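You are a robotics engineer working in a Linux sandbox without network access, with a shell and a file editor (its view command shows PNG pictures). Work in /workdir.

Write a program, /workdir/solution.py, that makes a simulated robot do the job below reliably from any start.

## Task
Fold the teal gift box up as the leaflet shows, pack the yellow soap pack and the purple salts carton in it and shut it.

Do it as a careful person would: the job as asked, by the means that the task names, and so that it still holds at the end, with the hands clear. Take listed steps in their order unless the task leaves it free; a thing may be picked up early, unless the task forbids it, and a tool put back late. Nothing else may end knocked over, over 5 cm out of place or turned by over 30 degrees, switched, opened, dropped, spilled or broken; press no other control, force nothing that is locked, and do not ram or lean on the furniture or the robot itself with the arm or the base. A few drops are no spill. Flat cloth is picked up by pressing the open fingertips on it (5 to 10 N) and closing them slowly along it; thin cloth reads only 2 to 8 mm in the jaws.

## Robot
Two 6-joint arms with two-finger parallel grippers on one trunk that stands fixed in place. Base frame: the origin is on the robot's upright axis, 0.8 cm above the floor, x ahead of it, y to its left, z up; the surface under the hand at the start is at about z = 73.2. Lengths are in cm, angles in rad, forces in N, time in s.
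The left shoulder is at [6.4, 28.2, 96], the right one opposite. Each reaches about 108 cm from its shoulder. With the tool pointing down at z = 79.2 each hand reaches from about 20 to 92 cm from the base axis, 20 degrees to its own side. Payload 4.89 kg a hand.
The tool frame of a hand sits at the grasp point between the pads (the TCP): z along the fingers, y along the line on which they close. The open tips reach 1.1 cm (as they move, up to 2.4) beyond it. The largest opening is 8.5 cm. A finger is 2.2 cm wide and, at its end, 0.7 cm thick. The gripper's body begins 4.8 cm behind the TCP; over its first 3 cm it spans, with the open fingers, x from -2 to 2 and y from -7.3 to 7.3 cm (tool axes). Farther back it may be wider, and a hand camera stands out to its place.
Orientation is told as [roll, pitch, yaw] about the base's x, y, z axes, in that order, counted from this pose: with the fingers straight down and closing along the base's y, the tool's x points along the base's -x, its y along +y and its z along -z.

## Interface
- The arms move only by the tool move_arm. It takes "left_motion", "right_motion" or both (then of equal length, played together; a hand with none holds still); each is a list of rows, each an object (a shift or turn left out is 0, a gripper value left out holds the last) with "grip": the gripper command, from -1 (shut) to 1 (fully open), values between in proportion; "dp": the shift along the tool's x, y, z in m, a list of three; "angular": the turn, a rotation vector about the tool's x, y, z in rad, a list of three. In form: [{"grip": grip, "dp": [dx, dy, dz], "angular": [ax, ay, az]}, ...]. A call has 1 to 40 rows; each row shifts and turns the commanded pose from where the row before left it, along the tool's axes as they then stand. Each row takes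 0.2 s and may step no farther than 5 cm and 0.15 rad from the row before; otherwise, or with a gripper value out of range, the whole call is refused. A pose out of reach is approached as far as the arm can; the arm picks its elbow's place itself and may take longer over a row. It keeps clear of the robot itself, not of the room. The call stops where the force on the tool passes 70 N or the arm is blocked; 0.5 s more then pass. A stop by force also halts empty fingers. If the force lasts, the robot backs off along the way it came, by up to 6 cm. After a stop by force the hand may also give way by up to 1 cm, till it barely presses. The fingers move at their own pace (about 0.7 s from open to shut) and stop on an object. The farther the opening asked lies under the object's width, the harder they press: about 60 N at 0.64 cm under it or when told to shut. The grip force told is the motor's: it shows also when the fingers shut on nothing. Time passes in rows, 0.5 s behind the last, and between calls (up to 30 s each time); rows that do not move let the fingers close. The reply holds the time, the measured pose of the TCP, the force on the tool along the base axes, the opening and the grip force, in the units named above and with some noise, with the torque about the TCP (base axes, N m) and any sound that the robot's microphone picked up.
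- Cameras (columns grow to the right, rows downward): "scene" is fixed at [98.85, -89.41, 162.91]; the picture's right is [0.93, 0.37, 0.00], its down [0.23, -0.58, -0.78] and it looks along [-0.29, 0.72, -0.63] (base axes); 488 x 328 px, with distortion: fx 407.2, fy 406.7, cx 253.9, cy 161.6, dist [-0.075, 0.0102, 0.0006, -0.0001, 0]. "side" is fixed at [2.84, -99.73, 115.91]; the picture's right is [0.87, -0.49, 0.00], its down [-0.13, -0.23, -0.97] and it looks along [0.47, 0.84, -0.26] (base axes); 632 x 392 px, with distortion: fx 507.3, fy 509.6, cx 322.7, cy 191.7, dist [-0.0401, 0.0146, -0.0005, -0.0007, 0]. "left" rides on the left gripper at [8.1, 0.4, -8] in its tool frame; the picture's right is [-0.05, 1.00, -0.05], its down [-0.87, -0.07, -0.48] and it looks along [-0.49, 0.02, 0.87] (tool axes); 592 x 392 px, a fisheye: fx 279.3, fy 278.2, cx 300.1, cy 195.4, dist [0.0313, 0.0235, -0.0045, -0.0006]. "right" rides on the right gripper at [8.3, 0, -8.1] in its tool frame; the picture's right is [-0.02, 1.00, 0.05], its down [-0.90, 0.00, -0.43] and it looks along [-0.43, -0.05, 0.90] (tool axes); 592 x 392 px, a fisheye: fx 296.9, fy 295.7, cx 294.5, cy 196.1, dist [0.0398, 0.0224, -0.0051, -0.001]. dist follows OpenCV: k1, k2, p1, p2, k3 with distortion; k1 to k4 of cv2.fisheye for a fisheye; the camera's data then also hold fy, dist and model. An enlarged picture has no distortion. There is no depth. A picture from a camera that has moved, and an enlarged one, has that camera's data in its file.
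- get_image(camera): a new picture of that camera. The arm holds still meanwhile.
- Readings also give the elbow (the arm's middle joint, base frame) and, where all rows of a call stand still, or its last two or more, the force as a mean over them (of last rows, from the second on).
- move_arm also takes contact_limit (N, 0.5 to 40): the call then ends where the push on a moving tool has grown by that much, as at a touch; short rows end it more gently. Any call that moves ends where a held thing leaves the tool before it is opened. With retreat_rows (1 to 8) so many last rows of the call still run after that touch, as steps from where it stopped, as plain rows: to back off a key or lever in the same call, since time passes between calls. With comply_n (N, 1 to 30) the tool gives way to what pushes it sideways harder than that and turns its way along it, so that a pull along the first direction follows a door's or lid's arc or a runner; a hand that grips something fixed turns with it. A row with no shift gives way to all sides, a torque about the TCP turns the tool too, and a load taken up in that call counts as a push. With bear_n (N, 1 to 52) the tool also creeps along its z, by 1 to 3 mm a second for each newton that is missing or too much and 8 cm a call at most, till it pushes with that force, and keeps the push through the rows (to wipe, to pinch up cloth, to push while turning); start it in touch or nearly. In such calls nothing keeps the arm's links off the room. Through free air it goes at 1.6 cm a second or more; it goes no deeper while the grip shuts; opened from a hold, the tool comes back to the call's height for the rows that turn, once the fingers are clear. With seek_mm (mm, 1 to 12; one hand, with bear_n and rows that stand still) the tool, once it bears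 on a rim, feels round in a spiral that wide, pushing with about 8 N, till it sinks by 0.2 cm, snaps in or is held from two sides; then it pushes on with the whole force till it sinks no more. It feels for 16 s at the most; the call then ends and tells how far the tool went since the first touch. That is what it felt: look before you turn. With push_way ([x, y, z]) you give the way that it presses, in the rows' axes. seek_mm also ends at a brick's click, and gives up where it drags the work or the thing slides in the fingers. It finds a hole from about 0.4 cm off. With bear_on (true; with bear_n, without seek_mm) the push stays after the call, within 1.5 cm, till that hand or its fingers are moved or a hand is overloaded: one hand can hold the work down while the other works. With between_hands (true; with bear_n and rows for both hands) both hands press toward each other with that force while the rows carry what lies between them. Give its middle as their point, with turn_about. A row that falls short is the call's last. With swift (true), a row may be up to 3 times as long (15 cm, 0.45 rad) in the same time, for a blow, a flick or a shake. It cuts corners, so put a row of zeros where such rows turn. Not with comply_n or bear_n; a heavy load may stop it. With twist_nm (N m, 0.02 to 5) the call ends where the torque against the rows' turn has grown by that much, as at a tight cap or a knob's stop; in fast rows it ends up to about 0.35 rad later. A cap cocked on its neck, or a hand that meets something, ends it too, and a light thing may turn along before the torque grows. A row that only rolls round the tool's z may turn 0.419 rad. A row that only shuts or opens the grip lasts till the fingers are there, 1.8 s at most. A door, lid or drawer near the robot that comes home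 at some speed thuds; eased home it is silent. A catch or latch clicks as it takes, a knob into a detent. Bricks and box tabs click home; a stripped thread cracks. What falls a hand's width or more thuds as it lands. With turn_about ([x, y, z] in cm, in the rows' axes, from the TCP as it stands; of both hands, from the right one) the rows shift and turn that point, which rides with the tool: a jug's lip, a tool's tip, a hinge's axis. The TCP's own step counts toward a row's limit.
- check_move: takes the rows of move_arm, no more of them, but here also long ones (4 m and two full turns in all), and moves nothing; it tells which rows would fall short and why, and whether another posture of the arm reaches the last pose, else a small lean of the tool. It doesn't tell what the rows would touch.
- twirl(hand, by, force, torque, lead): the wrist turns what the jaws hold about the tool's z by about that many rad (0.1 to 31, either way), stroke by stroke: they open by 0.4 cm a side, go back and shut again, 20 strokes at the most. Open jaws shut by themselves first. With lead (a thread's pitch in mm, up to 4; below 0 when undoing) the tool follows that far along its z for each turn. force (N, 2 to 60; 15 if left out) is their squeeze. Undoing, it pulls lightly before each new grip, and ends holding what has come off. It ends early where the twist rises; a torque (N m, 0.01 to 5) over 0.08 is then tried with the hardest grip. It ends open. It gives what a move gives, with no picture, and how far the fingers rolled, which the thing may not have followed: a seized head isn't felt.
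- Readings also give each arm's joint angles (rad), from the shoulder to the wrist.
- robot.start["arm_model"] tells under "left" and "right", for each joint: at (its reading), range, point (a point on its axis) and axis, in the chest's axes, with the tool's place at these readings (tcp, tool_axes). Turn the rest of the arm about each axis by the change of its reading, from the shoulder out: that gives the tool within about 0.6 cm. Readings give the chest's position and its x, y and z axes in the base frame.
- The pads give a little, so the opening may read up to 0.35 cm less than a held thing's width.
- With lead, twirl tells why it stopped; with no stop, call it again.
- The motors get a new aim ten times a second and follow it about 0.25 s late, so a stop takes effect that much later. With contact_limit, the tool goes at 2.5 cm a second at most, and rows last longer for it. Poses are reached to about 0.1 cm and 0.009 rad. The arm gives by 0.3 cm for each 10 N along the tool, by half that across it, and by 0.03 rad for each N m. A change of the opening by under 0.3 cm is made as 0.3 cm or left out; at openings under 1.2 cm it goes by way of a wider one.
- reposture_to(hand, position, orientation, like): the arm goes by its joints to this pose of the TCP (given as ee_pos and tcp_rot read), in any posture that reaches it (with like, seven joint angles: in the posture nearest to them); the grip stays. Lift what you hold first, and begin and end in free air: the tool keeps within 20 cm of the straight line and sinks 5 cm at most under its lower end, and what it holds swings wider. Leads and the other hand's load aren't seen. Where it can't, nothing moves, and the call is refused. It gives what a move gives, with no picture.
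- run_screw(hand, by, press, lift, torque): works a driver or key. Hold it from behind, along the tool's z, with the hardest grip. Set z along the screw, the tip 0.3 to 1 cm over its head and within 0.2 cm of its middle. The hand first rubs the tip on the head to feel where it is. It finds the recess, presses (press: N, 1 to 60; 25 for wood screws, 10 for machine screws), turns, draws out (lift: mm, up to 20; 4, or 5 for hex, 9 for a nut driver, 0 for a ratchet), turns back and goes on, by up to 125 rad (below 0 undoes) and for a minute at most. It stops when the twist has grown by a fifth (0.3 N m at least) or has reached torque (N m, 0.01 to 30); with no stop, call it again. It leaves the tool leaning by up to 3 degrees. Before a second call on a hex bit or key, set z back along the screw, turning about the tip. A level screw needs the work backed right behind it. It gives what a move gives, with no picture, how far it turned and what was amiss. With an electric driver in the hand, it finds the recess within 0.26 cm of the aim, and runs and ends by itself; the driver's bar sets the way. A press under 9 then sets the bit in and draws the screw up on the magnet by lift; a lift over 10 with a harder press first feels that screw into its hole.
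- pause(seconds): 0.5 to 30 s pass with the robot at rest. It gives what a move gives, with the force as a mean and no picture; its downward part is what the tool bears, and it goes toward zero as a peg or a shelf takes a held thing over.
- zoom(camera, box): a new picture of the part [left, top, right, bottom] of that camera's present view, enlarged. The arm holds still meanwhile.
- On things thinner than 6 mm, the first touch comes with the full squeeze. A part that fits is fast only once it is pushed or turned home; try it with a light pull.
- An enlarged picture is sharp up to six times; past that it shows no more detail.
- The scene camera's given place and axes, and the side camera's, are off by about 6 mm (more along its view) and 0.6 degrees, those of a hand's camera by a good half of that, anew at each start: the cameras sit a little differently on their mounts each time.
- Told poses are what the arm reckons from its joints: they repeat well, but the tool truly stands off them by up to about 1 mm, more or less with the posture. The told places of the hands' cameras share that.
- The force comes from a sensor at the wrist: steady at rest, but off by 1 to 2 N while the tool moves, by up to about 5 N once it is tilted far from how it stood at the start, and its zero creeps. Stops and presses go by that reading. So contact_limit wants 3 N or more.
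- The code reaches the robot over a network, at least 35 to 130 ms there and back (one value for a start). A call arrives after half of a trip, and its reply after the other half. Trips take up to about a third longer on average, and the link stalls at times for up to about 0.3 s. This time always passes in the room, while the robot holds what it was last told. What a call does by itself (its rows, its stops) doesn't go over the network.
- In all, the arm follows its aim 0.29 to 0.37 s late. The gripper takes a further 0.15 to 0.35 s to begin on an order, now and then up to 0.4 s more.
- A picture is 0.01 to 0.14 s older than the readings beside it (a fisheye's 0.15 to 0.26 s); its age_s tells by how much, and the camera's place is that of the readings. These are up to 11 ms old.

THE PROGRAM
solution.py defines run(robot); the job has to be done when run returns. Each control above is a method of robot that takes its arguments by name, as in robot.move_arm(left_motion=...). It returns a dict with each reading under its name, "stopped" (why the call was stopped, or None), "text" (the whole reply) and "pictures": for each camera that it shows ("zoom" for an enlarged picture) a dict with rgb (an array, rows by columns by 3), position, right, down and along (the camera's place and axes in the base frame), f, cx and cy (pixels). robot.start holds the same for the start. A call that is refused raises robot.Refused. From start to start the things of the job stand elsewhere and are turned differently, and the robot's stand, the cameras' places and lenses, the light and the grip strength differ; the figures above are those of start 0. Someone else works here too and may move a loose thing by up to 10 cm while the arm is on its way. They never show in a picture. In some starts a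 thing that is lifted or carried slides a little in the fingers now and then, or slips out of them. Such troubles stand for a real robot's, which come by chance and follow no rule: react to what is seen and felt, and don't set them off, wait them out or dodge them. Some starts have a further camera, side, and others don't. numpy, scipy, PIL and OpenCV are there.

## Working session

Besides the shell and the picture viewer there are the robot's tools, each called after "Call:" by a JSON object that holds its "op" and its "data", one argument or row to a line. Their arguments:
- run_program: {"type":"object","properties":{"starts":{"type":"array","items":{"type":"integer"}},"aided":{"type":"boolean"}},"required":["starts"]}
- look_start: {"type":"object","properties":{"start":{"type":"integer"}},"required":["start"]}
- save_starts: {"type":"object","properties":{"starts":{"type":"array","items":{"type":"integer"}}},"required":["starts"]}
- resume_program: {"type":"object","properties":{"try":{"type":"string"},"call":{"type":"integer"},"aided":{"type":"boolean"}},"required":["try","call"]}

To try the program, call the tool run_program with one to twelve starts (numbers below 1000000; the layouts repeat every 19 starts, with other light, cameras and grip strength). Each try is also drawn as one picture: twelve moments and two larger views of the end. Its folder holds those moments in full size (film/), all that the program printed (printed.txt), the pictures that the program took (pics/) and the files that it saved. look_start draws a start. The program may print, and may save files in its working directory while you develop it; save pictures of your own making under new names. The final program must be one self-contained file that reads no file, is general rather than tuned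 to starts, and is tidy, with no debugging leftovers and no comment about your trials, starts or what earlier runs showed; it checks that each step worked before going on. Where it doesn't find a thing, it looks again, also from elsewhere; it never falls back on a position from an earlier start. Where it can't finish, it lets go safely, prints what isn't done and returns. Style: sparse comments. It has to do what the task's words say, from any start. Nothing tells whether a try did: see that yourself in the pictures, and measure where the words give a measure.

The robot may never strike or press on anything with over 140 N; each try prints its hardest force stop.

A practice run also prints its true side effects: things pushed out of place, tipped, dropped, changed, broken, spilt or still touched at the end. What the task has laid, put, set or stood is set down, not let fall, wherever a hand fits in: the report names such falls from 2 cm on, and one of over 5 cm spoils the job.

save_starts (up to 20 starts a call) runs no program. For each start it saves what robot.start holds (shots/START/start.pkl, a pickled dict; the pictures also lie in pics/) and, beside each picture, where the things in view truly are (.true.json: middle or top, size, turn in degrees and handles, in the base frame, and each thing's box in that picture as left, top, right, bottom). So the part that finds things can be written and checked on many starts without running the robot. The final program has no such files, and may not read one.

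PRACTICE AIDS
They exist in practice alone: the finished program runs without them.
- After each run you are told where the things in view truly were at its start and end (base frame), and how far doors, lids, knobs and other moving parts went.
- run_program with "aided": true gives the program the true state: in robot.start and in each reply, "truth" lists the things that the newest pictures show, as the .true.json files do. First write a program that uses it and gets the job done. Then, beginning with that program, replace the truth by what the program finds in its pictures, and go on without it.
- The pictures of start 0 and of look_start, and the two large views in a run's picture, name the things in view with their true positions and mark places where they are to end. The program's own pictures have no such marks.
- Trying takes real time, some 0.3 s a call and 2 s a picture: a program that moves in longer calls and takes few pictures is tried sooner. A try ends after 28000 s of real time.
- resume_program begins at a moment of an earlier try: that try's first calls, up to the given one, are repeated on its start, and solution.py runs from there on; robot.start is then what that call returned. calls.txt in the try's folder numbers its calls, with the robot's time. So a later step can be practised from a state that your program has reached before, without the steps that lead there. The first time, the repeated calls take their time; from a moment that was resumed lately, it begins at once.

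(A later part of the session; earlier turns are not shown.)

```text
truly, parts that move: teal gift box right front ear turns from 90 (shut) to 0 (open) degrees: -0 at the start, -73.2 to 148.8 on the way, 89.6 at the end; teal gift box left lid wing turns from 90 (shut) to 0 (open) degrees: 0 at the start, 0 to 167.6 on the way, 97.3 at the end; teal gift box right side turns from 90 (shut) to 0 (open) degrees: -0 at the start, -0 to 159.3 on the way, 89.6 at the end; teal gift box left back ear turns from 90 (shut) to 0 (open) degrees: 0 at the start, -72.1 to 148.5 on the way, 89.6 at the end; teal gift box front wall turns from 90 (shut) to 0 (open) degrees: -0 at the start, -0 to 90.5 on the way, 89.5 at the end; teal gift box wall top turns from 90 (shut) to 0 (open) degrees: -0 at the start, -0 to 90.8 on the way, 88.9 at the end; teal gift box inner wall turns from 90 (shut) to 0 (open) degrees: 0 at the start, 0 to 131.4 on the way, 90.4 at the end; teal gift box lid turns from 90 (shut) to 0 (open) degrees: 0 at the start, -0.5 to 92.9 on the way, 92.9 at the end
The box is folded, packed and shut.

start 62: the program ran to its end; ended at 587 s after 277 calls; force stops 0; side effects: none; picture: runs/052_start62/film.png
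truly, at the start (base frame, cm): teal gift box middle [57.6, 23.4, 74.8], turned 97.0 degrees; yellow soap pack middle [48.2, 40.3, 75.6], turned -52.0 degrees; teal gift box inside top [57.4, 23.3, 75.0], turned 97.0 degrees; purple salts carton middle [55.5, -29.7, 75.6], turned 22.0 degrees; teal gift box right side middle [56.4, 33.1, 74.8], turned to -0.0 degrees (shut 90.0, open 0.0); teal gift box right back ear middle [46.2, 31.8, 74.8], turned to 0.0 degrees (shut 90.0, open 0.0); teal gift box right front ear middle [66.5, 34.3, 74.8], turned to -0.0 degrees (shut 90.0, open 0.0); teal gift box back wall middle [47.3, 22.1, 74.8], turned to -0.0 degrees (shut 90.0, open 0.0); teal gift box right lid wing middle [36.2, 29.5, 74.8], turned to 0.0 degrees (shut 90.0, open 0.0); teal gift box front wall middle [67.8, 24.6, 74.8], turned to -0.0 degrees (shut 90.0, open 0.0); teal gift box lid middle [37.6, 20.9, 74.8], turned to 0.0 degrees (shut 90.0, open 0.0); teal gift box wall top middle [70.8, 25.0, 74.8], turned to -0.0 degrees (shut 90.0, open 0.0); towel middle [71.6, 50.2, 77.2], its own corners [[72.8, 41.0, 74.9], [77.9, 50.1, 75.0], [76.1, 61.7, 74.9], [66.9, 42.1, 77.9]], 20% lying open; teal gift box left side middle [58.7, 13.6, 74.8], turned to -0.0 degrees (shut 90.0, open 0.0); teal gift box left back ear middle [48.6, 12.4, 74.8], turned to 0.0 degrees (shut 90.0, open 0.0); teal gift box inner wall middle [73.7, 25.3, 74.8], turned to 0.0 degrees (shut 90.0, open 0.0)
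truly, at the end (base frame, cm): teal gift box middle [49.9, 11.6, 74.8], turned -178.0 degrees; yellow soap pack middle [49.7, 14.3, 75.9], turned 3.0 degrees; teal gift box inside top [50.0, 11.4, 75.0], turned -178.0 degrees; purple salts carton middle [50.2, 8.8, 75.9], turned 2.0 degrees; teal gift box wall top middle [49.7, 19.0, 80.1], turned to 92.6 degrees (shut 90.0, open 0.0); teal gift box right back ear middle [46.0, 4.1, 77.5], turned to 89.5 degrees (shut 90.0, open 0.0); teal gift box right front ear middle [45.4, 18.8, 77.5], turned to 89.6 degrees (shut 90.0, open 0.0); teal gift box back wall middle [50.2, 3.9, 77.5], turned to 87.9 degrees (shut 90.0, open 0.0); teal gift box front wall middle [49.7, 19.3, 77.5], turned to 89.5 degrees (shut 90.0, open 0.0); teal gift box inner wall middle [49.7, 18.6, 77.5], turned to 86.7 degrees (shut 90.0, open 0.0); teal gift box right lid wing middle [43.5, 10.9, 77.8], turned to 95.5 degrees (shut 90.0, open 0.0); teal gift box lid flap middle [49.7, 18.1, 77.3], turned to 85.0 degrees (shut 90.0, open 0.0); teal gift box right side middle [42.8, 11.3, 77.5], turned to 89.7 degrees (shut 90.0, open 0.0); teal gift box lid middle [50.0, 10.9, 79.8], turned to 94.8 degrees (shut 90.0, open 0.0); teal gift box left front ear middle [53.9, 19.1, 77.5], turned to 89.6 degrees (shut 90.0, open 0.0); teal gift box left back ear middle [54.5, 4.4, 77.5], turned to 89.5 degrees (shut 90.0, open 0.0)
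truly, parts that move: teal gift box right side turns from 90 (shut) to 0 (open) degrees: -0 at the start, -0 to 158.2 on the way, 89.7 at the end; teal gift box right back ear turns from 90 (shut) to 0 (open) degrees: 0 at the start, -69.8 to 149 on the way, 89.5 at the end; teal gift box right front ear turns from 90 (shut) to 0 (open) degrees: -0 at the start, -69.8 to 149.8 on the way, 89.6 at the end; teal gift box back wall turns from 90 (shut) to 0 (open) degrees: -0 at the start, -1.6 to 90.5 on the way, 87.9 at the end; teal gift box right lid wing turns from 90 (shut) to 0 (open) degrees: 0 at the start, 0 to 161 on the way, 95.5 at the end; teal gift box front wall turns from 90 (shut) to 0 (open) degrees: -0 at the start, -0 to 90.6 on the way, 89.5 at the end; teal gift box lid turns from 90 (shut) to 0 (open) degrees: 0 at the start, -1.7 to 94.8 on the way, 94.8 at the end; teal gift box wall top turns from 90 (shut) to 0 (open) degrees: -0 at the start, -0 to 94.2 on the way, 92.6 at the end
The box is folded, packed and shut.

start 63: the program ran to its end; ended at 564 s after 257 calls; force stops 0; side effects: gift salts broken; picture: runs/052_start63/film.png
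truly, at the start (base frame, cm): teal gift box middle [77.5, 10.1, 74.6], turned 84.0 degrees; yellow soap pack middle [68.5, 44.7, 75.4], turned -149.0 degrees; teal gift box inside top [77.3, 10.1, 74.7], turned 84.0 degrees; purple salts carton middle [82.3, -27.8, 75.4], turned 157.0 degrees; teal gift box right back ear middle [68.2, 20.8, 74.6], turned to 0.0 degrees (shut 90.0, open 0.0); teal gift box right lid wing middle [58.0, 20.7, 74.6], turned to 0.0 degrees (shut 90.0, open 0.0); teal gift box right side middle [78.4, 19.8, 74.6], turned to -0.0 degrees (shut 90.0, open 0.0); teal gift box left back ear middle [66.3, 1.3, 74.6], turned to 0.0 degrees (shut 90.0, open 0.0); teal gift box left lid wing middle [56.3, 3.4, 74.6], turned to 0.0 degrees (shut 90.0, open 0.0); teal gift box left side middle [76.5, 0.3, 74.6], turned to -0.0 degrees (shut 90.0, open 0.0); teal gift box back wall middle [67.2, 11.1, 74.6], turned to -0.0 degrees (shut 90.0, open 0.0); teal gift box lid middle [57.5, 12.0, 74.6], turned to 0.0 degrees (shut 90.0, open 0.0); teal gift box lid flap middle [48.2, 12.9, 74.6], turned to 0.0 degrees (shut 90.0, open 0.0); teal gift box right front ear middle [88.6, 18.8, 74.6], turned to -0.0 degrees (shut 90.0, open 0.0); teal gift box left front ear middle [86.8, -0.7, 74.6], turned to -0.0 degrees (shut 90.0, open 0.0); towel middle [93.7, 56.3, 77.0], its own corners [[95.2, 47.1, 74.7], [99.9, 56.4, 74.7], [97.7, 68.0, 74.7], [89.2, 48.0, 77.7]], 20% lying open
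truly, at the end (base frame, cm): teal gift box middle [65.9, 2.7, 74.6], turned -1.0 degrees; yellow soap pack middle [65.5, 0.1, 75.7], turned 179.0 degrees; teal gift box inside top [65.9, 2.8, 74.7], turned -1.0 degrees; purple salts carton middle [65.8, 5.8, 75.7], turned 179.0 degrees; teal gift box wall top middle [65.7, -4.7, 79.9], turned to 87.5 degrees (shut 90.0, open 0.0); teal gift box left back ear middle [61.8, 10.1, 77.3], turned to 89.5 degrees (shut 90.0, open 0.0); teal gift box left front ear middle [61.5, -4.6, 77.3], turned to 89.6 degrees (shut 90.0, open 0.0); teal gift box back wall middle [66.1, 10.4, 77.3], turned to 88.7 degrees (shut 90.0, open 0.0); teal gift box front wall middle [65.7, -5.0, 77.3], turned to 89.5 degrees (shut 90.0, open 0.0); teal gift box inner wall middle [65.7, -4.3, 77.3], turned to 91.7 degrees (shut 90.0, open 0.0); teal gift box left lid wing middle [59.4, 3.2, 77.5], turned to 95.3 degrees (shut 90.0, open 0.0); teal gift box lid flap middle [65.7, -3.9, 77.0], turned to 86.0 degrees (shut 90.0, open 0.0); teal gift box left side middle [58.7, 2.8, 77.3], turned to 89.6 degrees (shut 90.0, open 0.0); teal gift box lid middle [65.9, 3.3, 79.6], turned to 93.9 degrees (shut 90.0, open 0.0); teal gift box right back ear middle [70.3, 9.9, 77.3], turned to 89.5 degrees (shut 90.0, open 0.0); teal gift box right front ear middle [69.9, -4.8, 77.3], turned to 89.6 degrees (shut 90.0, open 0.0)
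truly, parts that move: teal gift box right back ear turns from 90 (shut) to 0 (open) degrees: 0 at the start, -71 to 149.9 on the way, 89.5 at the end; teal gift box right lid wing turns from 90 (shut) to 0 (open) degrees: 0 at the start, 0 to 161.5 on the way, 95.8 at the end; teal gift box right side turns from 90 (shut) to 0 (open) degrees: -0 at the start, -0 to 158.6 on the way, 89.6 at the end; teal gift box left back ear turns from 90 (shut) to 0 (open) degrees: 0 at the start, -68 to 149.5 on the way, 89.5 at the end; teal gift box left lid wing turns from 90 (shut) to 0 (open) degrees: 0 at the start, 0 to 160.6 on the way, 95.3 at the end; teal gift box left side turns from 90 (shut) to 0 (open) degrees: -0 at the start, -0 to 157.7 on the way, 89.6 at the end; teal gift box back wall turns from 90 (shut) to 0 (open) degrees: -0 at the start, -1.2 to 90.5 on the way, 88.7 at the end; teal gift box lid turns from 90 (shut) to 0 (open) degrees: 0 at the start, -0.7 to 93.9 on the way, 93.9 at the end
The box is folded, packed and shut.

start 64: the program ran to its end; ended at 569 s after 255 calls; force stops 0; side effects: none; picture: runs/052_start64/film.png
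truly, at the start (base frame, cm): teal gift box middle [65.2, 18.2, 73.2], turned 154.0 degrees; yellow soap pack middle [71.8, -24.7, 73.9], turned -159.0 degrees; teal gift box inside top [65.1, 18.1, 73.3], turned 154.0 degrees; purple salts carton middle [57.2, 39.4, 74.0], turned 0.0 degrees; teal gift box right front ear middle [60.9, 31.7, 73.2], turned to -0.0 degrees (shut 90.0, open 0.0); teal gift box inner wall middle [72.4, 32.8, 73.2], turned to 0.0 degrees (shut 90.0, open 0.0); teal gift box wall top middle [71.1, 30.2, 73.2], turned to -0.0 degrees (shut 90.0, open 0.0); teal gift box front wall middle [69.8, 27.5, 73.2], turned to -0.0 degrees (shut 90.0, open 0.0); towel middle [83.3, 53.5, 75.6], its own corners [[84.3, 44.2, 73.3], [89.5, 53.2, 73.3], [88.0, 64.9, 73.3], [78.3, 45.4, 76.3]], 20% lying open; teal gift box lid flap middle [52.3, -8.2, 73.2], turned to 0.0 degrees (shut 90.0, open 0.0); teal gift box right side middle [56.4, 22.5, 73.2], turned to -0.0 degrees (shut 90.0, open 0.0); teal gift box left front ear middle [78.5, 23.1, 73.2], turned to -0.0 degrees (shut 90.0, open 0.0); teal gift box left lid wing middle [64.1, -4.0, 73.2], turned to 0.0 degrees (shut 90.0, open 0.0); teal gift box lid middle [56.4, 0.1, 73.2], turned to 0.0 degrees (shut 90.0, open 0.0); teal gift box right lid wing middle [48.4, 3.7, 73.2], turned to 0.0 degrees (shut 90.0, open 0.0); teal gift box left side middle [74.0, 13.9, 73.2], turned to -0.0 degrees (shut 90.0, open 0.0)
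truly, at the end (base frame, cm): teal gift box middle [55.8, 9.5, 73.2], turned -178.0 degrees; yellow soap pack middle [55.9, 12.0, 74.2], turned -178.0 degrees; teal gift box inside top [55.8, 9.3, 73.3], turned -178.0 degrees; purple salts carton middle [55.9, 6.3, 74.3], turned 1.0 degrees; teal gift box wall top middle [55.6, 16.8, 78.5], turned to 88.3 degrees (shut 90.0, open 0.0); teal gift box right back ear middle [51.8, 2.0, 75.8], turned to 89.5 degrees (shut 90.0, open 0.0); teal gift box right front ear middle [51.4, 16.7, 75.8], turned to 89.6 degrees (shut 90.0, open 0.0); teal gift box back wall middle [56.1, 1.7, 75.8], turned to 88.4 degrees (shut 90.0, open 0.0); teal gift box front wall middle [55.6, 17.1, 75.8], turned to 89.5 degrees (shut 90.0, open 0.0); teal gift box inner wall middle [55.6, 16.4, 75.9], turned to 90.9 degrees (shut 90.0, open 0.0); teal gift box right lid wing middle [49.3, 8.8, 76.1], turned to 95.3 degrees (shut 90.0, open 0.0); teal gift box lid flap middle [55.6, 16.0, 75.6], turned to 85.6 degrees (shut 90.0, open 0.0); teal gift box right side middle [48.7, 9.2, 75.8], turned to 89.7 degrees (shut 90.0, open 0.0); teal gift box lid middle [55.8, 8.8, 78.1], turned to 94.3 degrees (shut 90.0, open 0.0); teal gift box left front ear middle [59.8, 16.9, 75.8], turned to 89.6 degrees (shut 90.0, open 0.0); teal gift box left back ear middle [60.3, 2.3, 75.8], turned to 89.5 degrees (shut 90.0, open 0.0)
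truly, parts that move: teal gift box right front ear turns from 90 (shut) to 0 (open) degrees: -0 at the start, -70 to 150.1 on the way, 89.6 at the end; teal gift box inner wall turns from 90 (shut) to 0 (open) degrees: 0 at the start, 0 to 125.4 on the way, 90.9 at the end; teal gift box wall top turns from 90 (shut) to 0 (open) degrees: -0 at the start, -0 to 90.1 on the way, 88.3 at the end; teal gift box front wall turns from 90 (shut) to 0 (open) degrees: -0 at the start, -0 to 90.5 on the way, 89.5 at the end; teal gift box lid flap turns from 90 (shut) to 0 (open) degrees: 0 at the start, 0 to 104.7 on the way, 85.6 at the end; teal gift box right side turns from 90 (shut) to 0 (open) degrees: -0 at the start, -0 to 158.3 on the way, 89.7 at the end; teal gift box left front ear turns from 90 (shut) to 0 (open) degrees: -0 at the start, -68.9 to 149.8 on the way, 89.6 at the end; teal gift box left lid wing turns from 90 (shut) to 0 (open) degrees: 0 at the start, 0 to 160.9 on the way, 95.5 at the end
The box is folded, packed and shut.

start 67: the program ran to its end; ended at 546 s after 254 calls; force stops 0; side effects: none; picture: runs/052_start67/film.png
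truly, at the start (base frame, cm): teal gift box middle [49.2, 17.8, 73.6], turned 157.0 degrees; yellow soap pack middle [57.4, -26.8, 74.4], turned 168.0 degrees; teal gift box inside top [49.1, 17.6, 73.8], turned 157.0 degrees; purple salts carton middle [62.8, 39.1, 74.4], turned 98.0 degrees; teal gift box left lid wing middle [49.2, -4.5, 73.6], turned to 0.0 degrees (shut 90.0, open 0.0); teal gift box inner wall middle [55.5, 32.8, 73.6], turned to 0.0 degrees (shut 90.0, open 0.0); teal gift box left back ear middle [54.2, 4.5, 73.6], turned to 0.0 degrees (shut 90.0, open 0.0); teal gift box wall top middle [54.3, 30.0, 73.6], turned to -0.0 degrees (shut 90.0, open 0.0); teal gift box right front ear middle [44.1, 31.0, 73.6], turned to -0.0 degrees (shut 90.0, open 0.0); towel middle [74.9, 49.9, 76.1], its own corners [[76.0, 40.7, 73.8], [81.1, 49.7, 73.8], [79.6, 61.4, 73.8], [70.0, 41.8, 76.8]], 20% lying open; teal gift box front wall middle [53.2, 27.3, 73.6], turned to -0.0 degrees (shut 90.0, open 0.0); teal gift box lid middle [41.3, -0.8, 73.6], turned to 0.0 degrees (shut 90.0, open 0.0); teal gift box lid flap middle [37.7, -9.3, 73.6], turned to 0.0 degrees (shut 90.0, open 0.0); teal gift box back wall middle [45.1, 8.3, 73.6], turned to -0.0 degrees (shut 90.0, open 0.0); teal gift box left side middle [58.2, 14.0, 73.6], turned to -0.0 degrees (shut 90.0, open 0.0); teal gift box left front ear middle [62.2, 23.4, 73.6], turned to -0.0 degrees (shut 90.0, open 0.0)
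truly, at the end (base frame, cm): teal gift box middle [51.3, 9.8, 73.6], turned -179.0 degrees; yellow soap pack middle [51.5, 12.5, 74.7], turned -179.0 degrees; teal gift box inside top [51.3, 9.6, 73.8], turned -179.0 degrees; purple salts carton middle [51.3, 7.2, 74.7], turned -178.0 degrees; teal gift box wall top middle [51.1, 17.1, 79.0], turned to 87.8 degrees (shut 90.0, open 0.0); teal gift box right back ear middle [47.2, 2.4, 76.3], turned to 89.6 degrees (shut 90.0, open 0.0); teal gift box right front ear middle [46.9, 17.0, 76.3], turned to 89.6 degrees (shut 90.0, open 0.0); teal gift box back wall middle [51.5, 2.1, 76.3], turned to 89.0 degrees (shut 90.0, open 0.0); teal gift box front wall middle [51.1, 17.5, 76.3], turned to 89.5 degrees (shut 90.0, open 0.0); teal gift box inner wall middle [51.1, 16.8, 76.4], turned to 91.4 degrees (shut 90.0, open 0.0); teal gift box right lid wing middle [44.8, 9.3, 76.6], turned to 95.0 degrees (shut 90.0, open 0.0); teal gift box lid flap middle [51.1, 16.4, 76.1], turned to 86.4 degrees (shut 90.0, open 0.0); teal gift box right side middle [44.1, 9.6, 76.3], turned to 89.6 degrees (shut 90.0, open 0.0); teal gift box lid middle [51.3, 9.2, 78.6], turned to 93.6 degrees (shut 90.0, open 0.0); teal gift box left back ear middle [55.7, 2.6, 76.3], turned to 89.6 degrees (shut 90.0, open 0.0); teal gift box left front ear middle [55.4, 17.2, 76.3], turned to 89.6 degrees (shut 90.0, open 0.0)
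truly, parts that move: teal gift box left lid wing turns from 90 (shut) to 0 (open) degrees: 0 at the start, 0 to 165.5 on the way, 97.9 at the end; teal gift box inner wall turns from 90 (shut) to 0 (open) degrees: 0 at the start, 0 to 125.9 on the way, 91.4 at the end; teal gift box left back ear turns from 90 (shut) to 0 (open) degrees: 0 at the start, -72.3 to 148.7 on the way, 89.6 at the end; teal gift box wall top turns from 90 (shut) to 0 (open) degrees: -0 at the start, -0 to 89.1 on the way, 87.8 at the end; teal gift box right front ear turns from 90 (shut) to 0 (open) degrees: -0 at the start, -68.8 to 150 on the way, 89.6 at the end; teal gift box front wall turns from 90 (shut) to 0 (open) degrees: -0 at the start, -0.1 to 90.5 on the way, 89.5 at the end; teal gift box lid turns from 90 (shut) to 0 (open) degrees: 0 at the start, -0.4 to 93.6 on the way, 93.6 at the end; teal gift box lid flap turns from 90 (shut) to 0 (open) degrees: 0 at the start, 0 to 114 on the way, 86.4 at the end
The box is folded, packed and shut.

start 69: the program ran to its end; ended at 564 s after 254 calls; force stops 0; side effects: none; picture: runs/052_start69/film.png
truly, at the start (base frame, cm): teal gift box middle [68.3, 17.3, 74.8], turned -141.0 degrees; yellow soap pack middle [62.4, 54.7, 75.6], turned 28.0 degrees; teal gift box inside top [68.4, 17.2, 75.0], turned -141.0 degrees; purple salts carton middle [71.6, -18.4, 75.6], turned -18.0 degrees; teal gift box right lid wing middle [74.4, -4.1, 74.8], turned to 0.0 degrees (shut 90.0, open 0.0); teal gift box right back ear middle [67.1, 3.2, 74.8], turned to 0.0 degrees (shut 90.0, open 0.0); teal gift box inner wall middle [58.1, 30.0, 74.8], turned to 0.0 degrees (shut 90.0, open 0.0); teal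 gift box wall top middle [60.0, 27.7, 74.8], turned to -0.0 degrees (shut 90.0, open 0.0); teal gift box right side middle [60.7, 11.2, 74.8], turned to -0.0 degrees (shut 90.0, open 0.0); teal gift box front wall middle [61.8, 25.4, 74.8], turned to -0.0 degrees (shut 90.0, open 0.0); teal gift box lid middle [80.9, 1.6, 74.8], turned to 0.0 degrees (shut 90.0, open 0.0); teal gift box left front ear middle [69.5, 31.5, 74.8], turned to -0.0 degrees (shut 90.0, open 0.0); teal gift box back wall middle [74.8, 9.3, 74.8], turned to -0.0 degrees (shut 90.0, open 0.0); teal gift box lid flap middle [86.8, -5.6, 74.8], turned to 0.0 degrees (shut 90.0, open 0.0); teal gift box right front ear middle [54.3, 19.2, 74.8], turned to -0.0 degrees (shut 90.0, open 0.0); teal gift box left side middle [76.0, 23.5, 74.8], turned to -0.0 degrees (shut 90.0, open 0.0)
truly, at the end (base frame, cm): teal gift box middle [56.2, 10.0, 74.8], turned 180.0 degrees; yellow soap pack middle [56.0, 12.7, 75.9], turned 0.0 degrees; teal gift box inside top [56.2, 9.8, 75.0], turned 180.0 degrees; purple salts carton middle [56.1, 7.4, 75.9], turned 0.0 degrees; teal gift box wall top middle [56.2, 17.3, 80.1], turned to 88.7 degrees (shut 90.0, open 0.0); teal gift box right back ear middle [51.9, 2.6, 77.5], turned to 89.5 degrees (shut 90.0, open 0.0); teal gift box right front ear middle [51.9, 17.3, 77.5], turned to 89.6 degrees (shut 90.0, open 0.0); teal gift box back wall middle [56.2, 2.2, 77.5], turned to 87.8 degrees (shut 90.0, open 0.0); teal gift box front wall middle [56.2, 17.7, 77.5], turned to 89.5 degrees (shut 90.0, open 0.0); teal gift box inner wall middle [56.2, 16.9, 77.5], turned to 90.5 degrees (shut 90.0, open 0.0); teal gift box right lid wing middle [49.6, 9.5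, 77.8], turned to 94.3 degrees (shut 90.0, open 0.0); teal gift box lid flap middle [56.2, 16.5, 77.3], turned to 84.9 degrees (shut 90.0, open 0.0); teal gift box right side middle [49.0, 10.0, 77.5], turned to 89.7 degrees (shut 90.0, open 0.0); teal gift box lid middle [56.2, 9.3, 79.8], turned to 94.8 degrees (shut 90.0, open 0.0); teal gift box left back ear middle [60.4, 2.6, 77.5], turned to 89.5 degrees (shut 90.0, open 0.0); teal gift box left front ear middle [60.4, 17.3, 77.5], turned to 89.6 degrees (shut 90.0, open 0.0)
truly, parts that move: teal gift box right lid wing turns from 90 (shut) to 0 (open) degrees: 0 at the start, 0 to 159.8 on the way, 94.3 at the end; teal gift box right back ear turns from 90 (shut) to 0 (open) degrees: 0 at the start, -52.6 to 149.2 on the way, 89.5 at the end; teal gift box inner wall turns from 90 (shut) to 0 (open) degrees: 0 at the start, 0 to 128.9 on the way, 90.5 at the end; teal gift box wall top turns from 90 (shut) to 0 (open) degrees: -0 at the start, -0 to 90.1 on the way, 88.7 at the end; teal gift box right side turns from 90 (shut) to 0 (open) degrees: -0 at the start, -0 to 153.1 on the way, 89.7 at the end; teal gift box front wall turns from 90 (shut) to 0 (open) degrees: -0 at the start, -0 to 90.5 on the way, 89.5 at the end; teal gift box lid turns from 90 (shut) to 0 (open) degrees: 0 at the start, -0.3 to 94.8 on the way, 94.8 at the end; teal gift box left front ear turns from 90 (shut) to 0 (open) degrees: -0 at the start, -66.2 to 148.7 on the way, 89.6 at the end
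The box is folded, packed and shut.

start 71: the program ran to its end; ended at 621 s after 306 calls; force stops 0; side effects: gift salts broken; picture: runs/052_start71/film.png
truly, at the start (base frame, cm): teal gift box middle [69.7, 3.9, 74.6], turned 49.0 degrees; yellow soap pack middle [70.4, -29.0, 75.4], turned 150.0 degrees; teal gift box inside top [69.6, 4.0, 74.7], turned 49.0 degrees; purple salts carton middle [71.3, 39.5, 75.4], turned -20.0 degrees; teal gift box right lid wing middle [59.8, 23.8, 74.6], turned to 0.0 degrees (shut 90.0, open 0.0); teal gift box lid middle [54.4, 17.0, 74.6], turned to 0.0 degrees (shut 90.0, open 0.0); teal gift box lid flap middle [47.3, 23.0, 74.6], turned to 0.0 degrees (shut 90.0, open 0.0); teal gift box right back ear middle [68.3, 18.0, 74.6], turned to 0.0 degrees (shut 90.0, open 0.0); teal gift box back wall middle [61.9, 10.6, 74.6], turned to -0.0 degrees (shut 90.0, open 0.0); teal gift box left lid wing middle [48.5, 10.6, 74.6], turned to 0.0 degrees (shut 90.0, open 0.0); teal gift box left back ear middle [55.5, 3.1, 74.6], turned to 0.0 degrees (shut 90.0, open 0.0); yellow t-shirt middle [91.7, -42.0, 78.2], its own corners (two of the hem, then the upper outer ends) [[99.9, -41.2, 74.9], [92.8, -42.4, 74.9], [87.3, -31.8, 74.9], [97.5, -49.4, 74.9]], the middle of its top edge [83.2, -39.6, 75.1], 20% lying open; teal gift box right side middle [76.1, 11.4, 74.6], turned to -0.0 degrees (shut 90.0, open 0.0); teal gift box left front ear middle [71.1, -10.2, 74.6], turned to -0.0 degrees (shut 90.0, open 0.0); white washing tub middle [92.1, -41.0, 77.9], turned 90.0 degrees; teal gift box left side middle [63.3, -3.6, 74.6], turned to -0.0 degrees (shut 90.0, open 0.0)
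truly, at the end (base frame, cm): teal gift box middle [59.4, -8.8, 74.6], turned -1.0 degrees; yellow soap pack middle [59.0, -11.4, 75.7], turned 179.0 degrees; teal gift box inside top [59.4, -8.6, 74.7], turned -1.0 degrees; purple salts carton middle [59.3, -5.9, 75.7], turned -1.0 degrees; teal gift box wall top middle [59.2, -16.1, 79.9], turned to 90.4 degrees (shut 90.0, open 0.0); teal gift box left front ear middle [55.0, -16.1, 77.2], turned to 89.6 degrees (shut 90.0, open 0.0); teal gift box left back ear middle [55.3, -1.4, 77.2], turned to 89.5 degrees (shut 90.0, open 0.0); teal gift box front wall middle [59.2, -16.5, 77.2], turned to 89.5 degrees (shut 90.0, open 0.0); teal gift box back wall middle [59.5, -1.0, 77.2], turned to 87.8 degrees (shut 90.0, open 0.0); teal gift box inner wall middle [59.2, -15.8, 77.2], turned to 88.8 degrees (shut 90.0, open 0.0); teal gift box left lid wing middle [52.9, -8.2, 77.5], turned to 95.2 degrees (shut 90.0, open 0.0); teal gift box lid flap middle [59.2, -15.3, 77.0], turned to 84.9 degrees (shut 90.0, open 0.0); teal gift box left side middle [52.2, -8.7, 77.2], turned to 89.7 degrees (shut 90.0, open 0.0); teal gift box lid middle [59.4, -8.1, 79.5], turned to 94.8 degrees (shut 90.0, open 0.0); teal gift box right front ear middle [63.5, -16.2, 77.2], turned to 89.6 degrees (shut 90.0, open 0.0); teal gift box right back ear middle [63.7, -1.5, 77.2], turned to 89.5 degrees (shut 90.0, open 0.0)
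truly, parts that move: teal gift box right lid wing turns from 90 (shut) to 0 (open) degrees: 0 at the start, 0 to 161.4 on the way, 95.7 at the end; teal gift box lid turns from 90 (shut) to 0 (open) degrees: 0 at the start, -0.8 to 94.8 on the way, 94.8 at the end; teal gift box lid flap turns from 90 (shut) to 0 (open) degrees: 0 at the start, 0 to 109.7 on the way, 84.9 at the end; teal gift box right back ear turns from 90 (shut) to 0 (open) degrees: 0 at the start, -70 to 148.8 on the way, 89.5 at the end; teal gift box back wall turns from 90 (shut) to 0 (open) degrees: -0 at the start, -1.3 to 90.5 on the way, 87.8 at the end; teal gift box left lid wing turns from 90 (shut) to 0 (open) degrees: 0 at the start, 0 to 160.6 on the way, 95.2 at the end; teal gift box left back ear turns from 90 (shut) to 0 (open) degrees: 0 at the start, -66.1 to 148.3 on the way, 89.5 at the end; teal gift box right side turns from 90 (shut) to 0 (open) degrees: -0 at the start, -0 to 158.3 on the way, 89.7 at the end
pack the salts: the left hand was stopped (stopped in row 1 (left hand): the held thing left the tool; the commanded pose is now the measured one)
pack the salts: the left hand was stopped (stopped in row 6 (left hand): the held thing left the tool; the commanded pose is now the measured one)
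The box is folded, packed and shut.

start 72: the program ran to its end; ended at 547 s after 254 calls; force stops 0; side effects: none; picture: runs/052_start72/film.png
truly, at the start (base frame, cm): teal gift box middle [73.9, 3.1, 74.7], turned 42.0 degrees; yellow soap pack middle [68.8, -31.7, 75.5], turned 121.0 degrees; teal gift box inside top [73.8, 3.3, 74.9], turned 42.0 degrees; purple salts carton middle [72.1, 32.4, 75.5], turned 92.0 degrees; teal gift box lid flap middle [54.1, 25.0, 74.7], turned to 0.0 degrees (shut 90.0, open 0.0); teal gift box right lid wing middle [66.7, 24.2, 74.7], turned to 0.0 degrees (shut 90.0, open 0.0); teal gift box lid middle [60.4, 18.1, 74.7], turned to 0.0 degrees (shut 90.0, open 0.0); teal gift box left front ear middle [73.5, -11.0, 74.7], turned to -0.0 degrees (shut 90.0, open 0.0); teal gift box left side middle [66.6, -3.4, 74.7], turned to -0.0 degrees (shut 90.0, open 0.0); teal gift box left lid wing middle [53.7, 12.5, 74.7], turned to 0.0 degrees (shut 90.0, open 0.0); teal gift box right back ear middle [74.3, 17.3, 74.7], turned to 0.0 degrees (shut 90.0, open 0.0); teal gift box back wall middle [67.0, 10.8, 74.7], turned to -0.0 degrees (shut 90.0, open 0.0); teal gift box left back ear middle [59.7, 4.2, 74.7], turned to 0.0 degrees (shut 90.0, open 0.0); teal gift box front wall middle [80.8, -4.5, 74.7], turned to -0.0 degrees (shut 90.0, open 0.0); teal gift box wall top middle [82.8, -6.7, 74.7], turned to -0.0 degrees (shut 90.0, open 0.0); teal gift box inner wall middle [84.8, -8.9, 74.7], turned to 0.0 degrees (shut 90.0, open 0.0)
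truly, at the end (base frame, cm): teal gift box middle [59.2, -8.7, 74.7], turned 0.0 degrees; yellow soap pack middle [59.2, -11.1, 75.8], turned 180.0 degrees; teal gift box inside top [59.2, -8.5, 74.9], turned 0.0 degrees; purple salts carton middle [59.0, -5.3, 75.8], turned 180.0 degrees; teal gift box wall top middle [59.2, -16.1, 80.1], turned to 88.2 degrees (shut 90.0, open 0.0); teal gift box left back ear middle [55.0, -1.3, 77.4], turned to 89.5 degrees (shut 90.0, open 0.0); teal gift box left front ear middle [54.9, -16.0, 77.4], turned to 89.6 degrees (shut 90.0, open 0.0); teal gift box back wall middle [59.2, -0.9, 77.4], turned to 87.8 degrees (shut 90.0, open 0.0); teal gift box front wall middle [59.2, -16.4, 77.4], turned to 89.5 degrees (shut 90.0, open 0.0); teal gift box inner wall middle [59.2, -15.7, 77.4], turned to 91.0 degrees (shut 90.0, open 0.0); teal gift box left lid wing middle [52.7, -8.2, 77.7], turned to 94.7 degrees (shut 90.0, open 0.0); teal gift box lid flap middle [59.2, -15.2, 77.2], turned to 84.9 degrees (shut 90.0, open 0.0); teal gift box left side middle [52.0, -8.7, 77.4], turned to 89.7 degrees (shut 90.0, open 0.0); teal gift box lid middle [59.2, -8.0, 79.7], turned to 94.8 degrees (shut 90.0, open 0.0); teal gift box right back ear middle [63.4, -1.4, 77.4], turned to 89.5 degrees (shut 90.0, open 0.0); teal gift box right front ear middle [63.4, -16.1, 77.4], turned to 89.6 degrees (shut 90.0, open 0.0)
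truly, parts that move: teal gift box lid flap turns from 90 (shut) to 0 (open) degrees: 0 at the start, 0 to 106.7 on the way, 84.9 at the end; teal gift box right lid wing turns from 90 (shut) to 0 (open) degrees: 0 at the start, 0 to 161.9 on the way, 95.5 at the end; teal gift box lid turns from 90 (shut) to 0 (open) degrees: 0 at the start, -0.3 to 94.8 on the way, 94.8 at the end; teal gift box left front ear turns from 90 (shut) to 0 (open) degrees: -0 at the start, -65.5 to 152.6 on the way, 89.6 at the end; teal gift box left side turns from 90 (shut) to 0 (open) degrees: -0 at the start, -0 to 156.9 on the way, 89.7 at the end; teal gift box left lid wing turns from 90 (shut) to 0 (open) degrees: 0 at the start, 0 to 160.5 on the way, 94.7 at the end; teal gift box right back ear turns from 90 (shut) to 0 (open) degrees: 0 at the start, -69.4 to 147 on the way, 89.5 at the end; teal gift box back wall turns from 90 (shut) to 0 (open) degrees: -0 at the start, -1.3 to 90.5 on the way, 87.8 at the end
The box is folded, packed and shut.

start 74: the program ran to its end; ended at 575 s after 275 calls; force stops 0; side effects: none; picture: runs/052_start74/film.png
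truly, at the start (base frame, cm): teal gift box middle [65.7, 1.5, 74.5], turned 0.0 degrees; yellow soap pack middle [55.1, 37.6, 75.3], turned -71.0 degrees; teal gift box inside top [65.7, 1.7, 74.7], turned 0.0 degrees; purple salts carton middle [57.9, -28.4, 75.3], turned -80.0 degrees; teal gift box lid flap middle [65.6, 30.9, 74.5], turned to 0.0 degrees (shut 90.0, open 0.0); teal gift box left lid wing middle [56.9, 21.9, 74.5], turned to 0.0 degrees (shut 90.0, open 0.0); teal gift box lid middle [65.6, 21.6, 74.5], turned to 0.0 degrees (shut 90.0, open 0.0); teal gift box right lid wing middle [74.3, 22.0, 74.5], turned to 0.0 degrees (shut 90.0, open 0.0); teal gift box left front ear middle [56.0, -8.8, 74.5], turned to -0.0 degrees (shut 90.0, open 0.0); teal gift box left back ear middle [55.9, 11.7, 74.5], turned to 0.0 degrees (shut 90.0, open 0.0); towel middle [72.5, 50.2, 77.0], its own corners [[73.8, 41.0, 74.7], [78.7, 50.2, 74.7], [76.8, 61.8, 74.7], [67.8, 42.1, 77.7]], 20% lying open; teal gift box back wall middle [65.7, 11.8, 74.5], turned to -0.0 degrees (shut 90.0, open 0.0); teal gift box inner wall middle [65.8, -14.8, 74.5], turned to 0.0 degrees (shut 90.0, open 0.0); teal gift box wall top middle [65.8, -11.8, 74.5], turned to -0.0 degrees (shut 90.0, open 0.0); teal gift box front wall middle [65.8, -8.8, 74.5], turned to -0.0 degrees (shut 90.0, open 0.0); teal gift box left side middle [55.9, 1.4, 74.5], turned to -0.0 degrees (shut 90.0, open 0.0)
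truly, at the end (base frame, cm): teal gift box middle [51.7, -6.3, 74.5], turned -1.0 degrees; yellow soap pack middle [51.5, -8.9, 75.6], turned -1.0 degrees; teal gift box inside top [51.7, -6.2, 74.7], turned -1.0 degrees; purple salts carton middle [51.6, -3.4, 75.6], turned -2.0 degrees; teal gift box wall top middle [51.5, -13.7, 79.9], turned to 88.6 degrees (shut 90.0, open 0.0); teal gift box left back ear middle [47.6, 1.1, 77.2], turned to 89.6 degrees (shut 90.0, open 0.0); teal gift box left front ear middle [47.3, -13.6, 77.2], turned to 89.6 degrees (shut 90.0, open 0.0); teal gift box back wall middle [51.8, 1.4, 77.2], turned to 89.7 degrees (shut 90.0, open 0.0); teal gift box front wall middle [51.5, -14.0, 77.2], turned to 89.5 degrees (shut 90.0, open 0.0); teal gift box inner wall middle [51.5, -13.3, 77.2], turned to 90.7 degrees (shut 90.0, open 0.0); teal gift box left lid wing middle [45.1, -5.9, 77.5], turned to 95.3 degrees (shut 90.0, open 0.0); teal gift box lid flap middle [51.5, -12.9, 77.0], turned to 87.1 degrees (shut 90.0, open 0.0); teal gift box left side middle [44.5, -6.2, 77.2], turned to 89.6 degrees (shut 90.0, open 0.0); teal gift box lid middle [51.7, -5.8, 79.5], turned to 93.0 degrees (shut 90.0, open 0.0); teal gift box right back ear middle [56.0, 0.9, 77.2], turned to 89.6 degrees (shut 90.0, open 0.0); teal gift box right front ear middle [55.7, -13.8, 77.2], turned to 89.6 degrees (shut 90.0, open 0.0)
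truly, parts that move: teal gift box lid flap turns from 90 (shut) to 0 (open) degrees: 0 at the start, 0 to 101.9 on the way, 87.1 at the end; teal gift box left lid wing turns from 90 (shut) to 0 (open) degrees: 0 at the start, 0 to 160.7 on the way, 95.3 at the end; teal gift box lid turns from 90 (shut) to 0 (open) degrees: 0 at the start, -0.5 to 93 on the way, 93 at the end; teal gift box right lid wing turns from 90 (shut) to 0 (open) degrees: 0 at the start, 0 to 161.8 on the way, 96 at the end; teal gift box left front ear turns from 90 (shut) to 0 (open) degrees: -0 at the start, -68.4 to 150.6 on the way, 89.6 at the end; teal gift box left back ear turns from 90 (shut) to 0 (open) degrees: 0 at the start, -68.4 to 149.2 on the way, 89.6 at the end; teal gift box back wall turns from 90 (shut) to 0 (open) degrees: -0 at the start, -1.6 to 90.5 on the way, 89.7 at the end; teal gift box inner wall turns from 90 (shut) to 0 (open) degrees: 0 at the start, 0 to 127.1 on the way, 90.7 at the end
The box is folded, packed and shut.

start 75: the program ran to its end; ended at 578 s after 280 calls; force stops 0; side effects: none; picture: runs/052_start75/film.png
truly, at the start (base frame, cm): teal gift box middle [49.8, 6.8, 74.4], turned 162.0 degrees; yellow soap pack middle [48.9, -29.3, 75.2], turned -82.0 degrees; teal gift box inside top [49.7, 6.6, 74.6], turned 162.0 degrees; purple salts carton middle [51.2, 44.6, 75.2], turned -91.0 degrees; teal gift box left lid wing middle [51.9, -15.4, 74.4], turned to 0.0 degrees (shut 90.0, open 0.0); teal gift box left back ear middle [56.0, -6.0, 74.4], turned to 0.0 degrees (shut 90.0, open 0.0); teal gift box lid middle [43.7, -12.4, 74.4], turned to 0.0 degrees (shut 90.0, open 0.0); teal gift box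 inner wall middle [54.7, 22.3, 74.4], turned to 0.0 degrees (shut 90.0, open 0.0); teal gift box back wall middle [46.6, -3.1, 74.4], turned to -0.0 degrees (shut 90.0, open 0.0); teal gift box lid flap middle [40.9, -21.3, 74.4], turned to 0.0 degrees (shut 90.0, open 0.0); teal gift box wall top middle [53.8, 19.4, 74.4], turned to -0.0 degrees (shut 90.0, open 0.0); teal gift box left front ear middle [62.2, 13.6, 74.4], turned to -0.0 degrees (shut 90.0, open 0.0); teal gift box front wall middle [52.9, 16.6, 74.4], turned to -0.0 degrees (shut 90.0, open 0.0); teal gift box right lid wing middle [35.3, -10.1, 74.4], turned to 0.0 degrees (shut 90.0, open 0.0); teal gift box left side middle [59.1, 3.8, 74.4], turned to -0.0 degrees (shut 90.0, open 0.0); towel middle [71.1, 52.9, 76.9], its own corners [[72.2, 43.6, 74.6], [77.3, 52.7, 74.6], [75.6, 64.4, 74.6], [66.3, 44.8, 77.6]], 20% lying open
truly, at the end (base frame, cm): teal gift box middle [50.0, 15.0, 74.4], turned -179.0 degrees; yellow soap pack middle [49.9, 17.7, 75.5], turned 1.0 degrees; teal gift box inside top [50.0, 14.8, 74.6], turned -179.0 degrees; purple salts carton middle [49.9, 12.4, 75.5], turned -179.0 degrees; teal gift box wall top middle [49.8, 22.3, 79.8], turned to 87.1 degrees (shut 90.0, open 0.0); teal gift box right front ear middle [45.6, 22.3, 77.1], turned to 89.6 degrees (shut 90.0, open 0.0); teal gift box right back ear middle [45.9, 7.6, 77.1], turned to 89.5 degrees (shut 90.0, open 0.0); teal gift box front wall middle [49.8, 22.7, 77.1], turned to 89.5 degrees (shut 90.0, open 0.0); teal gift box back wall middle [50.1, 7.3, 77.1], turned to 88.3 degrees (shut 90.0, open 0.0); teal gift box inner wall middle [49.9, 22.0, 77.2], turned to 92.1 degrees (shut 90.0, open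 0.0); teal gift box right lid wing middle [43.5, 14.5, 77.4], turned to 95.2 degrees (shut 90.0, open 0.0); teal gift box lid flap middle [49.9, 21.5, 76.9], turned to 85.5 degrees (shut 90.0, open 0.0); teal gift box right side middle [42.8, 14.9, 77.1], turned to 89.7 degrees (shut 90.0, open 0.0); teal gift box lid middle [50.0, 14.3, 79.4], turned to 94.4 degrees (shut 90.0, open 0.0); teal gift box left front ear middle [54.1, 22.4, 77.1], turned to 89.6 degrees (shut 90.0, open 0.0); teal gift box left back ear middle [54.3, 7.7, 77.1], turned to 89.5 degrees (shut 90.0, open 0.0)
truly, parts that move: teal gift box left lid wing turns from 90 (shut) to 0 (open) degrees: 0 at the start, 0 to 161.5 on the way, 95.7 at the end; teal gift box left back ear turns from 90 (shut) to 0 (open) degrees: 0 at the start, -70.6 to 150.7 on the way, 89.5 at the end; teal gift box lid turns from 90 (shut) to 0 (open) degrees: 0 at the start, -0.3 to 94.4 on the way, 94.4 at the end; teal gift box inner wall turns from 90 (shut) to 0 (open) degrees: 0 at the start, 0 to 128.5 on the way, 92.1 at the end; teal gift box back wall turns from 90 (shut) to 0 (open) degrees: -0 at the start, -1.3 to 90.5 on the way, 88.3 at the end; teal gift box lid flap turns from 90 (shut) to 0 (open) degrees: 0 at the start, 0 to 110.1 on the way, 85.5 at the end; teal gift box wall top turns from 90 (shut) to 0 (open) degrees: -0 at the start, -0 to 88.5 on the way, 87.1 at the end; teal gift box left front ear turns from 90 (shut) to 0 (open) degrees: -0 at the start, -70.6 to 151.2 on the way, 89.6 at the end
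pack the salts: the left hand was stopped (stopped in row 5 (left hand): the held thing left the tool; the commanded pose is now the measured one)
The box is folded, packed and shut.
```

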